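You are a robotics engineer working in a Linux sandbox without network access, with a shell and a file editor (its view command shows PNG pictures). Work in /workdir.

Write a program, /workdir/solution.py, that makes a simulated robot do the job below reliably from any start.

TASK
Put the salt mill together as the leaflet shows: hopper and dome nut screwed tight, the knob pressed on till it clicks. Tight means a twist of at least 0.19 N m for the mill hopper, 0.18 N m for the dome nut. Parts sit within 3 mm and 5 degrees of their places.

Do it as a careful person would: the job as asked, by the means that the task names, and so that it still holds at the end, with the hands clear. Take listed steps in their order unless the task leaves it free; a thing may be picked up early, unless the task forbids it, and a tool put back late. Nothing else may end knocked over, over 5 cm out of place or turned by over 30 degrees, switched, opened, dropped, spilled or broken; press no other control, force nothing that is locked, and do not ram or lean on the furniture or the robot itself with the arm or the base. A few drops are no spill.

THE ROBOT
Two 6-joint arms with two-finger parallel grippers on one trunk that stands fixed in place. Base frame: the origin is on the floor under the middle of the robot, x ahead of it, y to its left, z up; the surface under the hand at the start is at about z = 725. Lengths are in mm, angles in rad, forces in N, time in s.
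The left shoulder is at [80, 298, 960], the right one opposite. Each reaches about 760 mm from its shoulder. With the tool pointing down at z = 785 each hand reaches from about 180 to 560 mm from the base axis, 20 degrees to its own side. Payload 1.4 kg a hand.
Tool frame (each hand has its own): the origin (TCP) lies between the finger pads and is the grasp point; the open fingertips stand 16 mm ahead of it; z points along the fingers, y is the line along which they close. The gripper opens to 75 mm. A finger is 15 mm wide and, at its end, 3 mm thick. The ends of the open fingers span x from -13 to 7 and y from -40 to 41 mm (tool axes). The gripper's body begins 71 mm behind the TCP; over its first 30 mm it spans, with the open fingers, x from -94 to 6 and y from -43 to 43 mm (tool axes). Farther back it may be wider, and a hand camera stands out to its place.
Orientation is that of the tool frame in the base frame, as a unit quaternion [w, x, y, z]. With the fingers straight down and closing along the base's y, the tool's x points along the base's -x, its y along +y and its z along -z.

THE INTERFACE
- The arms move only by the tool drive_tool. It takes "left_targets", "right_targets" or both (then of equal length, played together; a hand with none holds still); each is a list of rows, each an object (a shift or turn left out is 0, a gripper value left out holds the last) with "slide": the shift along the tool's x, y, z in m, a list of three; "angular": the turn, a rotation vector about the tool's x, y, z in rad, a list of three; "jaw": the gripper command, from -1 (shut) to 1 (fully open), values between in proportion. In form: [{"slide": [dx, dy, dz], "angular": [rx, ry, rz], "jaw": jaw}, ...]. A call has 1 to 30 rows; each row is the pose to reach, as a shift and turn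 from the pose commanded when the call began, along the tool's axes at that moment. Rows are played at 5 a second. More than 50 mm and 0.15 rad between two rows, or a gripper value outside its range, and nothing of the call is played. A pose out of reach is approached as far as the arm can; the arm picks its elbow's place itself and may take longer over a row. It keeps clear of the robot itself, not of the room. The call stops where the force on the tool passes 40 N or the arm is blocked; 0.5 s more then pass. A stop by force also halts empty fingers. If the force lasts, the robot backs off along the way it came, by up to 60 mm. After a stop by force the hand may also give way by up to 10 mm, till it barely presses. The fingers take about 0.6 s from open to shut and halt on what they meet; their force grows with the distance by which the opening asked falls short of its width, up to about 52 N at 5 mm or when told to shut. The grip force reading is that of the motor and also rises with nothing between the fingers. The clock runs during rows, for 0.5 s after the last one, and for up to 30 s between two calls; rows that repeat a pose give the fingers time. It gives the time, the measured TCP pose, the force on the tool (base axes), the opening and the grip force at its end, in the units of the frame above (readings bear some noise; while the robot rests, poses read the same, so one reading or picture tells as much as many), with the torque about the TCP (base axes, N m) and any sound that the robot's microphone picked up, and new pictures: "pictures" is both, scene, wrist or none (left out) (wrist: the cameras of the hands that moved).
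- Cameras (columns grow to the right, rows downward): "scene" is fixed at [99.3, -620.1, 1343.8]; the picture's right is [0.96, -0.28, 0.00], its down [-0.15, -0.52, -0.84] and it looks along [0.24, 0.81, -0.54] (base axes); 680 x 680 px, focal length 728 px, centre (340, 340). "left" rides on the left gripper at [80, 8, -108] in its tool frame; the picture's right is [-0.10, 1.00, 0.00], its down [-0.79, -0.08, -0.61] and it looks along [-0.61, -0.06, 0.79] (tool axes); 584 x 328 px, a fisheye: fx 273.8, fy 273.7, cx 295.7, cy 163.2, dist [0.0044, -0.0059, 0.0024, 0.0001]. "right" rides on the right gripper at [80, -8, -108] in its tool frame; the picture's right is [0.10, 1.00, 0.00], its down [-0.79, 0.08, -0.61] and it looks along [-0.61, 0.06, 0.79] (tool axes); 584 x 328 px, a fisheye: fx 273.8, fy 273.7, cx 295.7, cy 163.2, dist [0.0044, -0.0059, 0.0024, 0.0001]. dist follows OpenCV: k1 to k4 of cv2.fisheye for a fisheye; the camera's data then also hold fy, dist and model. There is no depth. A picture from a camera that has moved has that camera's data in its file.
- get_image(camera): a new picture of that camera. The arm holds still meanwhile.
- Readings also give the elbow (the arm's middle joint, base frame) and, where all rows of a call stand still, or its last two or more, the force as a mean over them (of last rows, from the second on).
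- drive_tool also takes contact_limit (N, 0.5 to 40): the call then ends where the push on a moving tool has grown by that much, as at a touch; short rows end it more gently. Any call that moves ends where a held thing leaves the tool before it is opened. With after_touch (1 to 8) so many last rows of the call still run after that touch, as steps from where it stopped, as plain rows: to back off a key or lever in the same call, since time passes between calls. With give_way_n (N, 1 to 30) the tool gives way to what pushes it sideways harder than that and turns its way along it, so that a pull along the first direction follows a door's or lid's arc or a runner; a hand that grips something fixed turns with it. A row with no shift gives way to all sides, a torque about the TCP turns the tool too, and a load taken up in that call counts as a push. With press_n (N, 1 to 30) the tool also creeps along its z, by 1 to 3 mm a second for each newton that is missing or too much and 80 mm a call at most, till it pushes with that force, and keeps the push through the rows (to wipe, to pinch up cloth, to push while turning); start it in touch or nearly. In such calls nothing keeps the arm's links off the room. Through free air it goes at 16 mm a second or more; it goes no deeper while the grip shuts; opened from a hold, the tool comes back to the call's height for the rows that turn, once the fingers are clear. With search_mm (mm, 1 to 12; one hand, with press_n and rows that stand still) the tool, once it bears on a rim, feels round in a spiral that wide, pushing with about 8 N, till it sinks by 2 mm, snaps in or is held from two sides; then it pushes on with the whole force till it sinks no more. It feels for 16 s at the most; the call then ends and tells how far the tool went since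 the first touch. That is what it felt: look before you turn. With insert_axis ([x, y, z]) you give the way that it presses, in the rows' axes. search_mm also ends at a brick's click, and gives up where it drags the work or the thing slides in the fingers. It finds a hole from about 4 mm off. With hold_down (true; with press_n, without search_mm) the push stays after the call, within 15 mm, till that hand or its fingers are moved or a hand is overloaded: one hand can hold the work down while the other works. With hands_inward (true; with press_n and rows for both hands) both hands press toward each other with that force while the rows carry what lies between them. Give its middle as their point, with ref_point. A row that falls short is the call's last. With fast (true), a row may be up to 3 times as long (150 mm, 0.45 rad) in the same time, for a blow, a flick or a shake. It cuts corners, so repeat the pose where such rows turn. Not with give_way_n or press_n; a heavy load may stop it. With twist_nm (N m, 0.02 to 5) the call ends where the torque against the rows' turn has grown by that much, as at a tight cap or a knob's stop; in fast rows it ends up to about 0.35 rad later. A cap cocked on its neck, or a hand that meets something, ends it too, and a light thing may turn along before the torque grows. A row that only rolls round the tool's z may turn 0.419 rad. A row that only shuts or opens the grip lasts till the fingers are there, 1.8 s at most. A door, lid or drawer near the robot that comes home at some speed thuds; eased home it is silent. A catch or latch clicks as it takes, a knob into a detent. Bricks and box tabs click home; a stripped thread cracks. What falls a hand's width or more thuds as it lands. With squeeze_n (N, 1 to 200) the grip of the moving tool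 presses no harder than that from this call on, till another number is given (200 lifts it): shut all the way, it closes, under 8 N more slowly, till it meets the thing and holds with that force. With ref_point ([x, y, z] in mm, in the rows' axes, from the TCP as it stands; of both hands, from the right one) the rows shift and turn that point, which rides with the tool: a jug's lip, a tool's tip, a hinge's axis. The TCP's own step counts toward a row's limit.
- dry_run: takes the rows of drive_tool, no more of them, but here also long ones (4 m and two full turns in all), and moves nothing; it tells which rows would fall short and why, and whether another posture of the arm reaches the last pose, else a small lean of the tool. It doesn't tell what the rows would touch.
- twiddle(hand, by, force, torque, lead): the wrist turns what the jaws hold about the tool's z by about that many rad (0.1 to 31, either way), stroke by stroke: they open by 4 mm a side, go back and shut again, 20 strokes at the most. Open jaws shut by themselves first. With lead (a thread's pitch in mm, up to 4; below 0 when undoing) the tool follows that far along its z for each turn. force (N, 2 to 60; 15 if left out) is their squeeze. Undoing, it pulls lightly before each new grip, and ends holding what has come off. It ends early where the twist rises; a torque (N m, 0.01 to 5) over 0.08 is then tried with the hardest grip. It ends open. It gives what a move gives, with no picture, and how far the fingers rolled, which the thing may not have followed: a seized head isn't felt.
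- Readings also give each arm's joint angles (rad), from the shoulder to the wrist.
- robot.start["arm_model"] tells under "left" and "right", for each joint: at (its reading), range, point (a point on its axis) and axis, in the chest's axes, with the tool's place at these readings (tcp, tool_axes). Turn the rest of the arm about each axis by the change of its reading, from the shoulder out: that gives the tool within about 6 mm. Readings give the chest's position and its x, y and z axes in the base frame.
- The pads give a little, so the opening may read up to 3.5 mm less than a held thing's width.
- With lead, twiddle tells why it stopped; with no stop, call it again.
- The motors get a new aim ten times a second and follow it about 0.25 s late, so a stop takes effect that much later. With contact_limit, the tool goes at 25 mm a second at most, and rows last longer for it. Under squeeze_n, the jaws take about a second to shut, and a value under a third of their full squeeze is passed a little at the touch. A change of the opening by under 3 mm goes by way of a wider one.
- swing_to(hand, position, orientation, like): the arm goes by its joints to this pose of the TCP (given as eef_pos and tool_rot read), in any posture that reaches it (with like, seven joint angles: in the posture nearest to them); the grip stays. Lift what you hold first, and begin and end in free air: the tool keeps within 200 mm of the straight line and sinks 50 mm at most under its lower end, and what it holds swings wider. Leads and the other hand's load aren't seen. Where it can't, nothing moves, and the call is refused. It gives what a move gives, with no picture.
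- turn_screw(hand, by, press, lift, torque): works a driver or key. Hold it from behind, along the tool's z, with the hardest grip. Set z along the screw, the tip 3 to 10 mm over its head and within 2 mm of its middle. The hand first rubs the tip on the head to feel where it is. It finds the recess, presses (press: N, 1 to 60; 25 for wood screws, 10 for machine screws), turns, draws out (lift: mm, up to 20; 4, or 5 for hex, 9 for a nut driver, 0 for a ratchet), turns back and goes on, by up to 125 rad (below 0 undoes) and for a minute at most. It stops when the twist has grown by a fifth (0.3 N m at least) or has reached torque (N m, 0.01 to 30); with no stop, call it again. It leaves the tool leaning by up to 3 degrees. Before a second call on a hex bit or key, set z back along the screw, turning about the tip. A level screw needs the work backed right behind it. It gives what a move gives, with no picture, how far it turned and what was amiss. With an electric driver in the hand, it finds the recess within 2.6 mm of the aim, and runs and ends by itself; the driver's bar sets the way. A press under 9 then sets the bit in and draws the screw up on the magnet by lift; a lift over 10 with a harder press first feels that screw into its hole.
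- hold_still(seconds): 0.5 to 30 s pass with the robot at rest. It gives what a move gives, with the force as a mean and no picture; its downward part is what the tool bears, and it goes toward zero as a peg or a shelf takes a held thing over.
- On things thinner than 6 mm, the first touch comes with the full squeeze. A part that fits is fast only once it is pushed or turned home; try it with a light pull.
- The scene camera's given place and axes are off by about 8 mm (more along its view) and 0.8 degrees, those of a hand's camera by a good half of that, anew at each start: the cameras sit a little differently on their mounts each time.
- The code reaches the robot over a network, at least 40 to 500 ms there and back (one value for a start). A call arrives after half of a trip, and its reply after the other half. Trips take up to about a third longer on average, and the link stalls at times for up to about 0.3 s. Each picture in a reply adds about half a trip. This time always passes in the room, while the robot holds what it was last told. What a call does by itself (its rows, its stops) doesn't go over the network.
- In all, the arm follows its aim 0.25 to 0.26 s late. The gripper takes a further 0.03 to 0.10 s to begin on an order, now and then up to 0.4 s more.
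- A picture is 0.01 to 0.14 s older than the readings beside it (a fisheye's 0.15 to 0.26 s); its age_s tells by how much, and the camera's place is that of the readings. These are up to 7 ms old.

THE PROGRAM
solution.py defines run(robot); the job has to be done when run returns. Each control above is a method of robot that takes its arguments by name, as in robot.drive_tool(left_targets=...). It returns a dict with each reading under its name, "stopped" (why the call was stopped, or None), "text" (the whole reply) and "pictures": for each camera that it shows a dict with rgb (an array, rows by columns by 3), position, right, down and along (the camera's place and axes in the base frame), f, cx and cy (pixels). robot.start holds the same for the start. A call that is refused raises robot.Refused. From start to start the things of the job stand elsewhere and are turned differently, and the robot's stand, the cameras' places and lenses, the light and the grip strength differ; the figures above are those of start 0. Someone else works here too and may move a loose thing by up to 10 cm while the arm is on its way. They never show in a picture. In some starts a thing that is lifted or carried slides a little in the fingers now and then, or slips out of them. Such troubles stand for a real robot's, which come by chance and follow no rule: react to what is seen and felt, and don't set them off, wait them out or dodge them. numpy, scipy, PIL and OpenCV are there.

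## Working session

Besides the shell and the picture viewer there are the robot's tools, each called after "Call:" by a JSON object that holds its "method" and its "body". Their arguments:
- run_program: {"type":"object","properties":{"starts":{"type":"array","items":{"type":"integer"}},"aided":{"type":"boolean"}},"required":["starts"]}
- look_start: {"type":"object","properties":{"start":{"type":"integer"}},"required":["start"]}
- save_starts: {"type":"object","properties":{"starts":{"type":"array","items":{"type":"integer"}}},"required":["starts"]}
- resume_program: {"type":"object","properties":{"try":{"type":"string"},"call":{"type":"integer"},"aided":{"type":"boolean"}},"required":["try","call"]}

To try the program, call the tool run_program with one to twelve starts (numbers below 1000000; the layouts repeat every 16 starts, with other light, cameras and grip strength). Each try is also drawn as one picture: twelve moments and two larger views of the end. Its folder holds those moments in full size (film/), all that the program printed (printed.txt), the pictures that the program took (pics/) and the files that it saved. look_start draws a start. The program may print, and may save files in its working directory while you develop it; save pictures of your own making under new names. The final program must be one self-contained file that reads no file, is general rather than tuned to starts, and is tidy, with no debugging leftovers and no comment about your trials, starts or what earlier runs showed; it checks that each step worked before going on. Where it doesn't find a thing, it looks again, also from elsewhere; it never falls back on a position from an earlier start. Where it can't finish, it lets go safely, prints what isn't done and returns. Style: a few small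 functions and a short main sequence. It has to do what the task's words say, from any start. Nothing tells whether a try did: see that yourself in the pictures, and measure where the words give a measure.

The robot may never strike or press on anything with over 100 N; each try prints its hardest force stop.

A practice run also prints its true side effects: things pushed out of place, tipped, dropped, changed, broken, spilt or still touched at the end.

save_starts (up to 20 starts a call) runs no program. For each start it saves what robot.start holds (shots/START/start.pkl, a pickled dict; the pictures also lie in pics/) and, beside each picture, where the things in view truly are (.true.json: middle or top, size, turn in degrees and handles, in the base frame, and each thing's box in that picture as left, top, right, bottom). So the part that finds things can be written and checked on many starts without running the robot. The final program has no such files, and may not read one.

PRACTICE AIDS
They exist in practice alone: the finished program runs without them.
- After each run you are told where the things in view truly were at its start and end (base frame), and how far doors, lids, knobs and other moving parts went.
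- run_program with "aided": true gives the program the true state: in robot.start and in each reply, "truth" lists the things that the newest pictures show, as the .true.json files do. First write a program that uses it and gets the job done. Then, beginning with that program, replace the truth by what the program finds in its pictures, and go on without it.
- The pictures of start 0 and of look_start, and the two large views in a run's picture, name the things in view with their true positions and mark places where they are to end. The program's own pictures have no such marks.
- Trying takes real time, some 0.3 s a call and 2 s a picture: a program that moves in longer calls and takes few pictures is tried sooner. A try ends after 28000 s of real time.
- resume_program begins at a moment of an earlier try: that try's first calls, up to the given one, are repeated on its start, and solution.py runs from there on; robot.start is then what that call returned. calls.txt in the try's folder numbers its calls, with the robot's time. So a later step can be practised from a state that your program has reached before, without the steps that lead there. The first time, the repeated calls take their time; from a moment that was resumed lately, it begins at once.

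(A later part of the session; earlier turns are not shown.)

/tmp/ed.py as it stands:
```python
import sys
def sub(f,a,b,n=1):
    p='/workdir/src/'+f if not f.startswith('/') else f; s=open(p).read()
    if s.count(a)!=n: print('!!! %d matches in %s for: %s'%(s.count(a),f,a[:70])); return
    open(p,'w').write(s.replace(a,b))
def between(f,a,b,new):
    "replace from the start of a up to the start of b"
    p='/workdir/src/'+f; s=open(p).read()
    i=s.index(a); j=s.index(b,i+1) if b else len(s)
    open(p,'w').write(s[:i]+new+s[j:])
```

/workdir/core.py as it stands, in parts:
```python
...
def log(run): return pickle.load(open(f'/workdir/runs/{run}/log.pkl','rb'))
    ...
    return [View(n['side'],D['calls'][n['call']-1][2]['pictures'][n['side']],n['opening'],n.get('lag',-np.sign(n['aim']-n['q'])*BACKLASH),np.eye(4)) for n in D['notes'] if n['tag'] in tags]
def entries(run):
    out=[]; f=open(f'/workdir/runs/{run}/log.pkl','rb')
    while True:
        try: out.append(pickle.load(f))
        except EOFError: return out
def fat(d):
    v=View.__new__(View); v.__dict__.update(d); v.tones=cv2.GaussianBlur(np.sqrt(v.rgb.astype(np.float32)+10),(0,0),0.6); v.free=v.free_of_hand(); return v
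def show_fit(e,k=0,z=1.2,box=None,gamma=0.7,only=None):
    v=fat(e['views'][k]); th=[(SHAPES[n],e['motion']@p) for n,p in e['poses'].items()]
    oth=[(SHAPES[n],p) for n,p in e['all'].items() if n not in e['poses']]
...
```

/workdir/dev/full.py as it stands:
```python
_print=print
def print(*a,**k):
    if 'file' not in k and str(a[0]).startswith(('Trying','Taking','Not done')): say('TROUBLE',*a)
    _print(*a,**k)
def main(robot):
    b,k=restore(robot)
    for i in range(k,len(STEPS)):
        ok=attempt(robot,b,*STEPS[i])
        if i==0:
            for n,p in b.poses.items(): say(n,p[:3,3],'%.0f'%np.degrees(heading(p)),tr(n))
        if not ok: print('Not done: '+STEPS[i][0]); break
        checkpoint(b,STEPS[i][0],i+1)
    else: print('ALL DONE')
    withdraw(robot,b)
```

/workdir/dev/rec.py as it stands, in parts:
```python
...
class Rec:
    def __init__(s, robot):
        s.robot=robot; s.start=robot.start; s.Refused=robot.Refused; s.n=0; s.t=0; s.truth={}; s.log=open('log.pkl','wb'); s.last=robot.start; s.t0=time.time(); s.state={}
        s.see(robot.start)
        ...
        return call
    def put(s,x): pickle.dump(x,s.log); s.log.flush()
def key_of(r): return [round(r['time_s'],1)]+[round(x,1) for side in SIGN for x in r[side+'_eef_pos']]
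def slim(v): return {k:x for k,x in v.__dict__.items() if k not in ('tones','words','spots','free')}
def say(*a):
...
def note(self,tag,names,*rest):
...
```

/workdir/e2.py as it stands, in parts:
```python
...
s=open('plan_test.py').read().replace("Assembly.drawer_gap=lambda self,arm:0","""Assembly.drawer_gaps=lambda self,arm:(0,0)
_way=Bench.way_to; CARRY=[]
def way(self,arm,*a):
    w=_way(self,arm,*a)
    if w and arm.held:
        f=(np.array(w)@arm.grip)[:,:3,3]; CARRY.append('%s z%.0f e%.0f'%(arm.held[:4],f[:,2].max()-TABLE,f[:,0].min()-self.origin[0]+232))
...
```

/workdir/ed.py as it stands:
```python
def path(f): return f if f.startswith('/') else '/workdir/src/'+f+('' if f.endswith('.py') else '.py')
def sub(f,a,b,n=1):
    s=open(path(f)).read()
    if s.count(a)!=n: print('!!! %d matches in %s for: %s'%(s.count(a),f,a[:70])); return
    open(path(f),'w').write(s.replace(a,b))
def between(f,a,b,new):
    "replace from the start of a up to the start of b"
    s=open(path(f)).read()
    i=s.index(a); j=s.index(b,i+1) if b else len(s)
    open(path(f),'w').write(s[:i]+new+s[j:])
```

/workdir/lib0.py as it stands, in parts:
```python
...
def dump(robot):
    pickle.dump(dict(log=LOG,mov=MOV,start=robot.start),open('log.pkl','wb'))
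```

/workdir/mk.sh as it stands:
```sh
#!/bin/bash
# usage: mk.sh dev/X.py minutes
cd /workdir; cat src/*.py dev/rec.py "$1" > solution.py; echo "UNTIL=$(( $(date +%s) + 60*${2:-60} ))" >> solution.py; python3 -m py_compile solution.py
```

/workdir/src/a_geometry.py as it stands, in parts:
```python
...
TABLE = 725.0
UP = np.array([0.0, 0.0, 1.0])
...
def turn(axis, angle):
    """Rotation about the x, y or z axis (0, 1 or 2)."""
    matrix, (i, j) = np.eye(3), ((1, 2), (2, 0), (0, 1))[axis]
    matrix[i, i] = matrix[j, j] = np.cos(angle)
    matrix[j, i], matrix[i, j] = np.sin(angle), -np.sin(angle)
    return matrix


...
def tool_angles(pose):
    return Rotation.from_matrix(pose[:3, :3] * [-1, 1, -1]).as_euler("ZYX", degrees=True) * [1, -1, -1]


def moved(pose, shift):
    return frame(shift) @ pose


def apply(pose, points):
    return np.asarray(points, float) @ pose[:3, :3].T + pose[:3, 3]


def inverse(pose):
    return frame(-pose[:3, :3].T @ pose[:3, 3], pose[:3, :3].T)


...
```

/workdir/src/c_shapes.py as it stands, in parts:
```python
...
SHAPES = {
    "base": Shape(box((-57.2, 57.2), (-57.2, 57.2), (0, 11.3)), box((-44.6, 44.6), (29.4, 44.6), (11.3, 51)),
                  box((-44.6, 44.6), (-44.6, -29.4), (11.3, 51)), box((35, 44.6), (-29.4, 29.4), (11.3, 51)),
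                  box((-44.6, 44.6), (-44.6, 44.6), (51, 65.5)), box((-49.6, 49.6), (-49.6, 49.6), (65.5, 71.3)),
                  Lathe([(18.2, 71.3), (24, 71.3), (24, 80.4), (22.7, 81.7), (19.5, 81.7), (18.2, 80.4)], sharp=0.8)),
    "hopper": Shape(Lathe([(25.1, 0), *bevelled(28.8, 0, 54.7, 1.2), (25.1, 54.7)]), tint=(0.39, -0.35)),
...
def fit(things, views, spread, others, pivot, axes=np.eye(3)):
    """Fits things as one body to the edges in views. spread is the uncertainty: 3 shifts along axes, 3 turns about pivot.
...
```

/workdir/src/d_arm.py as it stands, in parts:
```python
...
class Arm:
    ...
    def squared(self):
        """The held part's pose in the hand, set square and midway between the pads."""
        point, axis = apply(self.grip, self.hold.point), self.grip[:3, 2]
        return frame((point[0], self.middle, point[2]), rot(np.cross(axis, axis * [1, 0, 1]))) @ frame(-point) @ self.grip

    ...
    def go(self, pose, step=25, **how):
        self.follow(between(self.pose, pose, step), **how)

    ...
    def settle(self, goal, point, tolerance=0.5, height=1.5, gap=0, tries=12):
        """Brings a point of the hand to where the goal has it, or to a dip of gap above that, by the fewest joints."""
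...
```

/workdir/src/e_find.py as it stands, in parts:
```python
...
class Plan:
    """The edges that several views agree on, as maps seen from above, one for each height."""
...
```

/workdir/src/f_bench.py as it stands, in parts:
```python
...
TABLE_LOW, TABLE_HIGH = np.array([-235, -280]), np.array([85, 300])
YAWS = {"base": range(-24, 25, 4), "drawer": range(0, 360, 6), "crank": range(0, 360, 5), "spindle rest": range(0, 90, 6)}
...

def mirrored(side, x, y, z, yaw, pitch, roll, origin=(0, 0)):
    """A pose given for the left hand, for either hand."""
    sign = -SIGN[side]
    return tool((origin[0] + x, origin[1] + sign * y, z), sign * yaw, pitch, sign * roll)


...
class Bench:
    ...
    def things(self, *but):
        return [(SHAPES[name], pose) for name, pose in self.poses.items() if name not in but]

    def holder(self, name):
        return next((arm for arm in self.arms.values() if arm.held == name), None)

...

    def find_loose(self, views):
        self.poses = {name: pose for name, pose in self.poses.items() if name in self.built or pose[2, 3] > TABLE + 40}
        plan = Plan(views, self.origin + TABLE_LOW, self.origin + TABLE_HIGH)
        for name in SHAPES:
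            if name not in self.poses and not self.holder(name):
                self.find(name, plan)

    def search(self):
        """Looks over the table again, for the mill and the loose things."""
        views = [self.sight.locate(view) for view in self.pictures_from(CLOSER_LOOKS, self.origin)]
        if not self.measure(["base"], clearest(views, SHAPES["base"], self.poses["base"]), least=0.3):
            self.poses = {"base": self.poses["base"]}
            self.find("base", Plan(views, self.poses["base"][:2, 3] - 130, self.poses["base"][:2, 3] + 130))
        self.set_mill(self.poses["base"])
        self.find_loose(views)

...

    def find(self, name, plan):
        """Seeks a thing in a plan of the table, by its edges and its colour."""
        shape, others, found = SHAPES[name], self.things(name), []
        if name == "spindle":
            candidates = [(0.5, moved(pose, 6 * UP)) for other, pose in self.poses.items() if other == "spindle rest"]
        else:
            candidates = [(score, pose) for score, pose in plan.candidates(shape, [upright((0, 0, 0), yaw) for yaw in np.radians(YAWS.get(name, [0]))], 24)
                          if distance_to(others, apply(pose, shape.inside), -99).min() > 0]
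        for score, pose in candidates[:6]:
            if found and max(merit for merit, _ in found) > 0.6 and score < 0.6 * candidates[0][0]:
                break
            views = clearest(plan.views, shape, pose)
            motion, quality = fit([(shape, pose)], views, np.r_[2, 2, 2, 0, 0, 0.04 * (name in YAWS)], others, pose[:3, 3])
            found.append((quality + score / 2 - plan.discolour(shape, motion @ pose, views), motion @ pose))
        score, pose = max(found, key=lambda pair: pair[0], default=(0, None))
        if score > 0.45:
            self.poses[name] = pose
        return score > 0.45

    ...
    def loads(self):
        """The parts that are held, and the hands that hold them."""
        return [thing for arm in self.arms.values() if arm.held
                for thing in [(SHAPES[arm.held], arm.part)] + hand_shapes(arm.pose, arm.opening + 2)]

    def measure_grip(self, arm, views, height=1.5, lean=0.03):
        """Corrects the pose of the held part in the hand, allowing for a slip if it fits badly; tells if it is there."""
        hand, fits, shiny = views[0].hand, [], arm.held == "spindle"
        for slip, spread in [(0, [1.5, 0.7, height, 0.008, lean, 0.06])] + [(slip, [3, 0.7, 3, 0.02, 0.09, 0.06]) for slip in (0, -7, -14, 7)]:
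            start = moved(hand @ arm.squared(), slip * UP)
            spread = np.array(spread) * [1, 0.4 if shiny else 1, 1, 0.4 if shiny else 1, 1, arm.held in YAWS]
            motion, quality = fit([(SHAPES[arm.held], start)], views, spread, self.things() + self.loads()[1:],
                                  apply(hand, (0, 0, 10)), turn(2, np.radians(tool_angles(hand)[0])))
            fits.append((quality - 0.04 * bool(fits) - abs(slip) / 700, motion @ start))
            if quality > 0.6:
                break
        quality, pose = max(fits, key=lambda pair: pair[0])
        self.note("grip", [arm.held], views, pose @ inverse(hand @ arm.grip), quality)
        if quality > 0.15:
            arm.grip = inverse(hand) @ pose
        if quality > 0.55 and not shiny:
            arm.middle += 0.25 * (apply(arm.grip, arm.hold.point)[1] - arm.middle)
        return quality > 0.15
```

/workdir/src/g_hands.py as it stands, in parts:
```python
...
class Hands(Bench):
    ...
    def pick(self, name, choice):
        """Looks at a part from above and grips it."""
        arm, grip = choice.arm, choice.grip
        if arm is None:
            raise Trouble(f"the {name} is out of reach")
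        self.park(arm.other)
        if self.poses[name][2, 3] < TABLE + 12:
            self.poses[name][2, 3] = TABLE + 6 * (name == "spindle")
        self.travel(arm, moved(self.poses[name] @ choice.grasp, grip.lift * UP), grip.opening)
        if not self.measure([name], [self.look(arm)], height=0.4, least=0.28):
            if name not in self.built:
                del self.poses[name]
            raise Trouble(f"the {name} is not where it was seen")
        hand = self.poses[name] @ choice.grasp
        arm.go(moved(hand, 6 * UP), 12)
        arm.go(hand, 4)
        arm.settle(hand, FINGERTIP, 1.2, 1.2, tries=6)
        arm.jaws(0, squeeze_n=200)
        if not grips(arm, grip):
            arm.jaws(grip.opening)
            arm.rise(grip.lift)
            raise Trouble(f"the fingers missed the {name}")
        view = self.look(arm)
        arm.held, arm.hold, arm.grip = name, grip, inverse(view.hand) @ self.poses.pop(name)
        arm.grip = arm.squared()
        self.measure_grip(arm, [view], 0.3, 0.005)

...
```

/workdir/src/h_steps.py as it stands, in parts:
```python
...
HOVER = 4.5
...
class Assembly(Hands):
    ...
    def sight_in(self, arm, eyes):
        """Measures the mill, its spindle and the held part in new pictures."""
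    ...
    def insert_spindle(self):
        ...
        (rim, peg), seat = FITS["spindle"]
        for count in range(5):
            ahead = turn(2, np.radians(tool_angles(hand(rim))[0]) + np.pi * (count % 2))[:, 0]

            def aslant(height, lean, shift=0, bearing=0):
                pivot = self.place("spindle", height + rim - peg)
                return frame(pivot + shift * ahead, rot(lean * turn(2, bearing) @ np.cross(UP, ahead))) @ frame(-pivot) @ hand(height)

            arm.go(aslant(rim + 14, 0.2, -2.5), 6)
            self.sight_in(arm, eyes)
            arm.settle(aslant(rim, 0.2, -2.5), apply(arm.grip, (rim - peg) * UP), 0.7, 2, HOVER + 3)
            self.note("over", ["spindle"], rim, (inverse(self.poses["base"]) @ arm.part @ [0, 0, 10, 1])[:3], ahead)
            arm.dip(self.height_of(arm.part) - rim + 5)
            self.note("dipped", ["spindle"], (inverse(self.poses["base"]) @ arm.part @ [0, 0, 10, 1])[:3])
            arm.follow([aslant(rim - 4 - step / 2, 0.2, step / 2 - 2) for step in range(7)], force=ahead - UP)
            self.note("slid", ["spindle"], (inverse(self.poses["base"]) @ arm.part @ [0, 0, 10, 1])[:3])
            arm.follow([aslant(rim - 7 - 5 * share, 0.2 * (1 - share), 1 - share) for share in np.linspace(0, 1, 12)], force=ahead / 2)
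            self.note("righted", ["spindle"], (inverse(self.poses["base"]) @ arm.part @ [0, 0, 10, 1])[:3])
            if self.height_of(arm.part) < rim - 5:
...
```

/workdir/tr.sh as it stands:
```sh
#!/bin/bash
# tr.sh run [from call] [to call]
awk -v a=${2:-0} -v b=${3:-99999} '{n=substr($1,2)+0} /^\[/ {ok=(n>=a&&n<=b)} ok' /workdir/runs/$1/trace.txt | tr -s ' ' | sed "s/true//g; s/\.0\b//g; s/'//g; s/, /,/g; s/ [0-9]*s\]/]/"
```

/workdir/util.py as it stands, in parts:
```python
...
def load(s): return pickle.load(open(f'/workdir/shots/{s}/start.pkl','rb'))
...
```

```bash
cd /workdir && for s in 74; do echo "== $s"; ./tr.sh 026_start$s | awk '/offer \[dome/{p=1} /CHECKPOINT put the dome/{p=0} p' | cut -c1-150; done; echo; for s in $(seq 68 79); do echo -n "$s hopper: "; grep "torque \['hopper" runs/026_start$s/trace.txt | tail -5 | awk '{printf "%s ", $8}'; echo -n " nut: ";  grep "torque \['dome" runs/026_start$s/trace.txt | tail -6 | awk '{printf "%s/%s ", $8,$9}'; echo; done
```

```text
== 74
[433] offer [dome nut] [[-32.1,27.3,0.1],[13,32.4,-0.1]] -1 ([449,23] y-13 t0 z926)
[435] measure base 7 q0.66 d [-0. -1.2 -1.3] r [-0. 0. 1.4] at [447.7 11.5 723.7] -0 sup [194] ([449,22] y-89 t0 z725)
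[435] watcher [] [-1.6,0.7,1.5] 0.554 140
[435] measure spindle 1 q0.62 d [-0. 0. -0.5] r [-0.1 -0.1 0. ] at [447.7 11.5 785.2] -30 sup [194,140] ([449,22] y-121 t0 z787)
[435] grip dome nut 1 q0.86 d [ 0.9 -0.5 -0.4] r [-0.7 -0.8 -0. ] at [448.1 13.4 924.5] -17 sup [194,140] ([449,23] y-13 t0 z926)
[439] measure base 7 q0.70 d [-0. 0.2 -0.6] r [-0. 0. 0.] at [447.7 11.7 724.4] -0 sup [183] ([449,22] y-89 t0 z725)
[439] watcher [] [-1.8,0.1,1.2] 0.569 125
[439] measure spindle 1 q0.51 d [-0.1 -0. 0.4] r [ 0.3 -0.2 0. ] at [447.6 11.6 786.8] -30 sup [183,125] ([449,22] y-121 t0 z787)
[439] grip dome nut 1 q0.81 d [-0.2 -0.2 0. ] r [ 0.6 0.8 -0. ] at [446. 9.3 911.3] -16 sup [183,125] ([447,19] y-13 t1 z912)
[449] over [dome nut] 182.7 [0,0,0] [0.3,-0.4,5.1] ([448,20] y-12 t1 z912)
[450] dipped [dome nut,spindle] [0.175,-0.367,0.426] ([448,20] y-12 t0 z908) ([449,21] y-121 t1 z787)
[451] again [dome nut,spindle] [0.158,-0.509,0.43] ([448,20] y-12 t0 z908) ([449,21] y-121 t1 z787)
[453] over [dome nut] 182.7 [0,0,0] [0.6,-0.3,5.7] ([449,20] y-12 t1 z913)
[454] dipped [dome nut,spindle] [1,-0.5,0.4] ([449,19] y-12 t0 z908) ([449,21] y-121 t1 z787)
[455] again [dome nut,spindle] [1.9,-1.2,0.7] ([450,19] y-12 t0 z908) ([450,21] y-121 t1 z787)
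[459] over [dome nut] 182.7 [0,0,0] [-0.1,-0.1,3.8] ([447,20] y-12 t0 z911)
[460] dipped [dome nut,spindle] [0.325,-0.413,0.576] ([448,19] y-12 t0 z908) ([450,21] y-121 t1 z787)
[461] again [dome nut,spindle] [0.666,-0.67,0.545] ([448,19] y-12 t0 z908) ([450,21] y-121 t1 z787)
[464] measure base 7 q0.72 d [-0.6 0.4 0.3] r [-0. 0. 0.1] at [447.1 12.1 725.3] -0 sup [204] ([449,22] y-89 t0 z725)
[464] watcher [] [-1.2,-0.3,0.3] 0.564 126
[464] measure spindle 1 q0.54 d [-0.1 -0.1 -0.1] r [ 0.3 -0.3 -0. ] at [447.1 12. 787.2] -30 sup [204,126] ([449,21] y-121 t0 z787)
[464] grip dome nut 1 q0.83 d [-0.5 0.7 0.3] r [0.7 1.2 0. ] at [447.3 9.7 912.9] -16 sup [204,126] ([449,19] y-11 t1 z914)
[464] over [dome nut] 182.7 [0.535,-0.451,0] [1.4,-0.8,5.7] ([449,19] y-11 t1 z914)
[465] dipped [dome nut,spindle] [2,-1.3,-0.3] ([450,18] y-11 t1 z908) ([450,21] y-121 t1 z787)
[466] again [dome nut,spindle] [2,-1.4,-0.3] ([450,18] y-11 t1 z908) ([450,21] y-121 t1 z787)
[472] over [dome nut] 182.7 [-0.535,0.451,0] [-0.4,0.3,4.4] ([447,20] y-11 t1 z912)
[473] dipped [dome nut,spindle] [-0.081,0.118,-0.014] ([448,20] y-11 t0 z908) ([450,21] y-121 t1 z787)
[474] again [dome nut,spindle] [0.206,-0.097,-0.122] ([448,20] y-11 t0 z908) ([450,21] y-121 t1 z787)
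[479] over [dome nut] 182.7 [-0.123,-0.689,0] [0.2,-1.2,5.6] ([448,19] y-11 t1 z913)
[480] dipped [dome nut,spindle] [0.4,-1.5,0] ([448,18] y-11 t1 z908) ([450,21] y-121 t1 z787)
[481] again [dome nut,spindle] [0.6,-1.6,0.1] ([448,18] y-11 t1 z908) ([450,21] y-121 t1 z787)
[485] measure base 7 q0.70 d [-0. -0.2 0.1] r [-0. 0. -0.] at [447.1 11.9 725.1] -0 sup [188] ([449,22] y-89 t0 z725)
[485] watcher [] [-1.1,-0.2,0.5] 0.567 135
[485] measure spindle 1 q0.44 d [-0. -0. 0.] r [ 0.3 -0.3 -0. ] at [447.1 11.9 787.1] -30 sup [188,135] ([449,21] y-121 t0 z787)
[485] grip dome nut 1 q0.79 d [ 0.1 0. -0.1] r [-0. -0.1 0. ] at [445.9 11.1 914.3] -17 sup [188,135] ([447,21] y-11 t2 z915)
[486] over [dome nut] 182.7 [0.123,0.689,0] [0.5,0.6,3.9] ([448,21] y-11 t2 z911)
[487] dipped [dome nut,spindle] [0,1.3,-5.9] ([448,21] y-11 t1 z902) ([448,21] y-121 t1 z787)
[488] lowered [dome nut] -0.8 [0.045,0.046] ([448,21] y-11 t1 z902)
[490] measure base 7 q0.71 d [ 0.2 -0.6 -0.6] r [ 0. -0. -0.2] at [447.4 11.4 724.4] -0 sup [184] ([449,22] y-89 t0 z725)
[490] watcher [] [-1.5,0.2,1.2] 0.592 127
[490] measure spindle 1 q0.40 d [ 0.1 -0.1 -0.3] r [0.2 0.2 0. ] at [447.4 11.3 786.1] -30 sup [184,127] ([449,21] y-120 t0 z787)
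[490] grip dome nut 1 q0.73 d [ 0.8 -0.9 -0.5] r [-0.6 -0.8 0. ] at [447.2 11.2 900.4] -17 sup [184,127] ([448,21] y-11 t0 z902)
[495] measure base 7 q0.76 d [ 0. -0.2 -0.5] r [0. 0. 0.1] at [447.4 11.2 724.5] -0 sup [207] ([449,22] y-89 t0 z725)
[495] watcher [] [-1.5,0.4,1.2] 0.565 130
[495] measure dome nut 1 q0.74 d [-0.1 0.1 -0.8] r [-1.9 0.3 -0. ] at [447.8 11. 900.6] -17 sup [207,130] ([449,21] y-11 t0 z902)
[495] height [dome nut] 176.1 ([449,21] y-11 t0 z902)

68 hopper: 0.358 0.377 0.382 0.351 0.427  nut: 0.8/0.378 0.8/0.426 0.9/0.439 0.9/0.486 0.9/0.446 1.1/0.535 
69 hopper: 0.299 0.309 0.357 0.357 0.423  nut: 0.528/0.364 0.528/0.376 0.612/0.443 0.593/0.408 0.8/0.504 1.2/0.595 
70 hopper: 0.281 0.34 0.335 0.424  nut: 0.676/0.374 0.8/0.477 0.395/0.19 0.567/0.155 0.697/0.358 1.1/0.56 
71 hopper: 0.268 0.348 0.39 0.355 0.406  nut: 0.8/0.494 0.684/0.402 0.7/0.445 0.7/0.432 0.8/0.501 1.2/0.638 
72 hopper: 0.309 0.338 0.362 0.376 0.404  nut: 0.9/0.422 0.9/0.451 0.9/0.417 0.9/0.451 1.0/0.469 1.3/0.602 
73 hopper: 0.289 0.356 0.332 0.365 0.423  nut: 0.8/0.451 0.8/0.43 0.8/0.427 0.7/0.226 0.7/0.376 1.1/0.55 
74 hopper: 0.363 0.358 0.349 0.398 0.444  nut: 0.595/0.346 0.594/0.382 0.592/0.386 0.631/0.385 1.0/0.509 1.4/0.636 
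75 hopper: 0.297 0.376 0.391 0.398 0.408  nut: 0.8/0.442 0.9/0.5 0.9/0.472 0.9/0.45 0.9/0.453 1.0/0.508 
76 hopper: 0.3 0.328 0.377 0.353 0.415  nut: 0.9/0.429 0.9/0.46 0.8/0.307 0.8/0.243 0.8/0.4 1.2/0.585 
77 hopper: 0.273 0.341 0.38 0.39 0.404  nut: 0.672/0.374 0.673/0.393 0.7/0.39 0.8/0.414 0.9/0.491 1.1/0.489 
78 hopper: 0.351 0.35 0.393 0.394 0.435  nut: 0.7/0.416 0.7/0.416 0.8/0.427 0.8/0.448 0.9/0.436 1.3/0.558 
79 hopper: 0.356 0.388 0.353 0.394 0.427  nut: 0.544/0.41 0.623/0.423 0.624/0.375 0.662/0.437 1.0/0.505 1.4/0.628 
```

```bash
cd /workdir && mkdir -p old/v026 && cp src/*.py old/v026/ && cat > t.py <<'EOF'
from ed import *
between('f_bench','    def measure_grip(',None,'''    def measure_grip(self, arm, views, guesses=CARRIED):
        """Corrects the pose of the held part in the hand, by the first guess that fits well or else the best; tells if it is there."""
        hand, fits, shiny = views[0].hand, [], arm.held == "spindle"
        for slip, spread in guesses:
            start = moved(hand @ arm.squared(), slip * UP)
            spread = np.array(spread) * [1, *[0.4 if shiny else 1] * 3, 1, arm.held in YAWS]
            motion, quality = fit([(SHAPES[arm.held], start)], views, spread, self.things() + self.loads()[1:],
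                                  apply(hand, (0, 0, 10)), turn(2, np.radians(tool_angles(hand)[0])))
            fits.append((quality - (0.07 if shiny else 0.04) * bool(fits) - abs(slip) / 700, motion @ start))
            if quality > 0.6:
                break
        quality, pose = max(fits, key=lambda pair: pair[0])
        self.note("grip", [arm.held], views, pose @ inverse(hand @ arm.grip), quality)
        if quality > 0.15:
            arm.grip = inverse(hand) @ pose
        if quality > 0.55 and not shiny:
            arm.middle += 0.25 * (apply(arm.grip, arm.hold.point)[1] - arm.middle)
        return quality > 0.15
''')
sub('f_bench','''

def mirrored(''','''
# Guesses for a part in the hand: how far it has slid, and the uncertainty of its shifts and turns.
STANDING = [(0, (1.5, 0.7, 0.3, 0.008, 0.005, 0.06))]
CARRIED = [(0, (1.5, 0.7, 1.5, 0.008, 0.03, 0.06))] + [(slip, (3, 0.7, 3, 0.02, 0.09, 0.06)) for slip in (0, -7, -14, 7)]


def mirrored(''')
sub('g_hands','self.measure_grip(arm, [view], 0.3, 0.005)','self.measure_grip(arm, [view], STANDING)')
between('f_bench','    def find_loose(','    def search(','''    def find_loose(self, views):
        """Finds the things on the table anew; one that is not clearly seen elsewhere is taken to be where it was."""
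        before = self.poses
        self.poses = {name: pose for name, pose in before.items() if name in self.built or pose[2, 3] > TABLE + 40}
        plan = Plan(views, self.origin + TABLE_LOW, self.origin + TABLE_HIGH)
        for name in [name for name in SHAPES if name not in self.poses and not self.holder(name)]:
            if not self.find(name, plan, 0.65 if name in before else 0.45) and name in before:
                self.poses[name] = before[name]

''')
sub('f_bench','def find(self, name, plan):','def find(self, name, plan, least=0.45):')
sub('f_bench','''        if score > 0.45:
            self.poses[name] = pose
        return score > 0.45''','''        self.note("found", [name], [merit for merit, _ in found] or 0, pose[:3, 3] if found else 0)
        if score > least:
            self.poses[name] = pose
        return score > least''')
sub('h_steps','''            arm.go(aslant(rim + 14, 0.2, -2.5), 6)
            self.sight_in(arm, eyes)
''','''            arm.go(aslant(rim + 22, 0.2, 4), 6)
            arm.settle(aslant(rim, 0.2, -2.5), apply(arm.grip, (rim - peg) * UP), 2, 2.5, HOVER + 12, 5)
            self.sight_in(arm, eyes)
''')
sub('/workdir/dev/rec.py',"s.log=open('log.pkl','wb');","s.part=0; s.log=open('log00.pkl','wb');")
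sub('/workdir/dev/rec.py',"    def put(s,x): pickle.dump(x,s.log); s.log.flush()","""    def put(s,x):
        pickle.dump(x,s.log); s.log.flush()
        if s.log.tell()>3e7: s.part+=1; s.log=open('log%02d.pkl'%s.part,'wb')""")
between('/workdir/core.py','def entries(run):','def fat(','''def entries(run):
    out=[]
    for name in sorted(glob.glob(f'/workdir/runs/{run}/log*.pkl')):
        f=open(name,'rb')
        while True:
            try: out.append(pickle.load(f))
            except EOFError: break
    return out
''')
EOF
./py t.py; time (./py plan_test.py "[1]" & ./py plan_test.py "[11]"; wait)
```

```text
11  ASIDE knob:l0 draw:l1 ASIDE burr:l2 base:l0 burr:r0 spin:l0 hopp:l0 arc140 lid:r0 coll:r2 cran:r1 dome:l0 arc140 knob:r1 | 260 calls 685s cpu 14
1  ASIDE knob:r0 ASIDE draw:l2 draw:r1 ASIDE burr:l2 ASIDE lid:r0 base:r0 burr:l0 spin:l0 hopp:l1 arc140 lid:r0 coll:r1 ASIDE cran:r1 cran:r2 dome:l0 arc140 knob:r0 | 291 calls 755s cpu 17
real	0m17.562s
user	0m32.269s
sys	0m0.136s
```

```bash
cd /workdir && ./py -c "
from ed import *
sub('h_steps','aslant(rim + 22, 0.2, 4)','aslant(rim + 22, 0.2)')" && ./mk.sh dev/full.py 130
```

```text
(no output)
```

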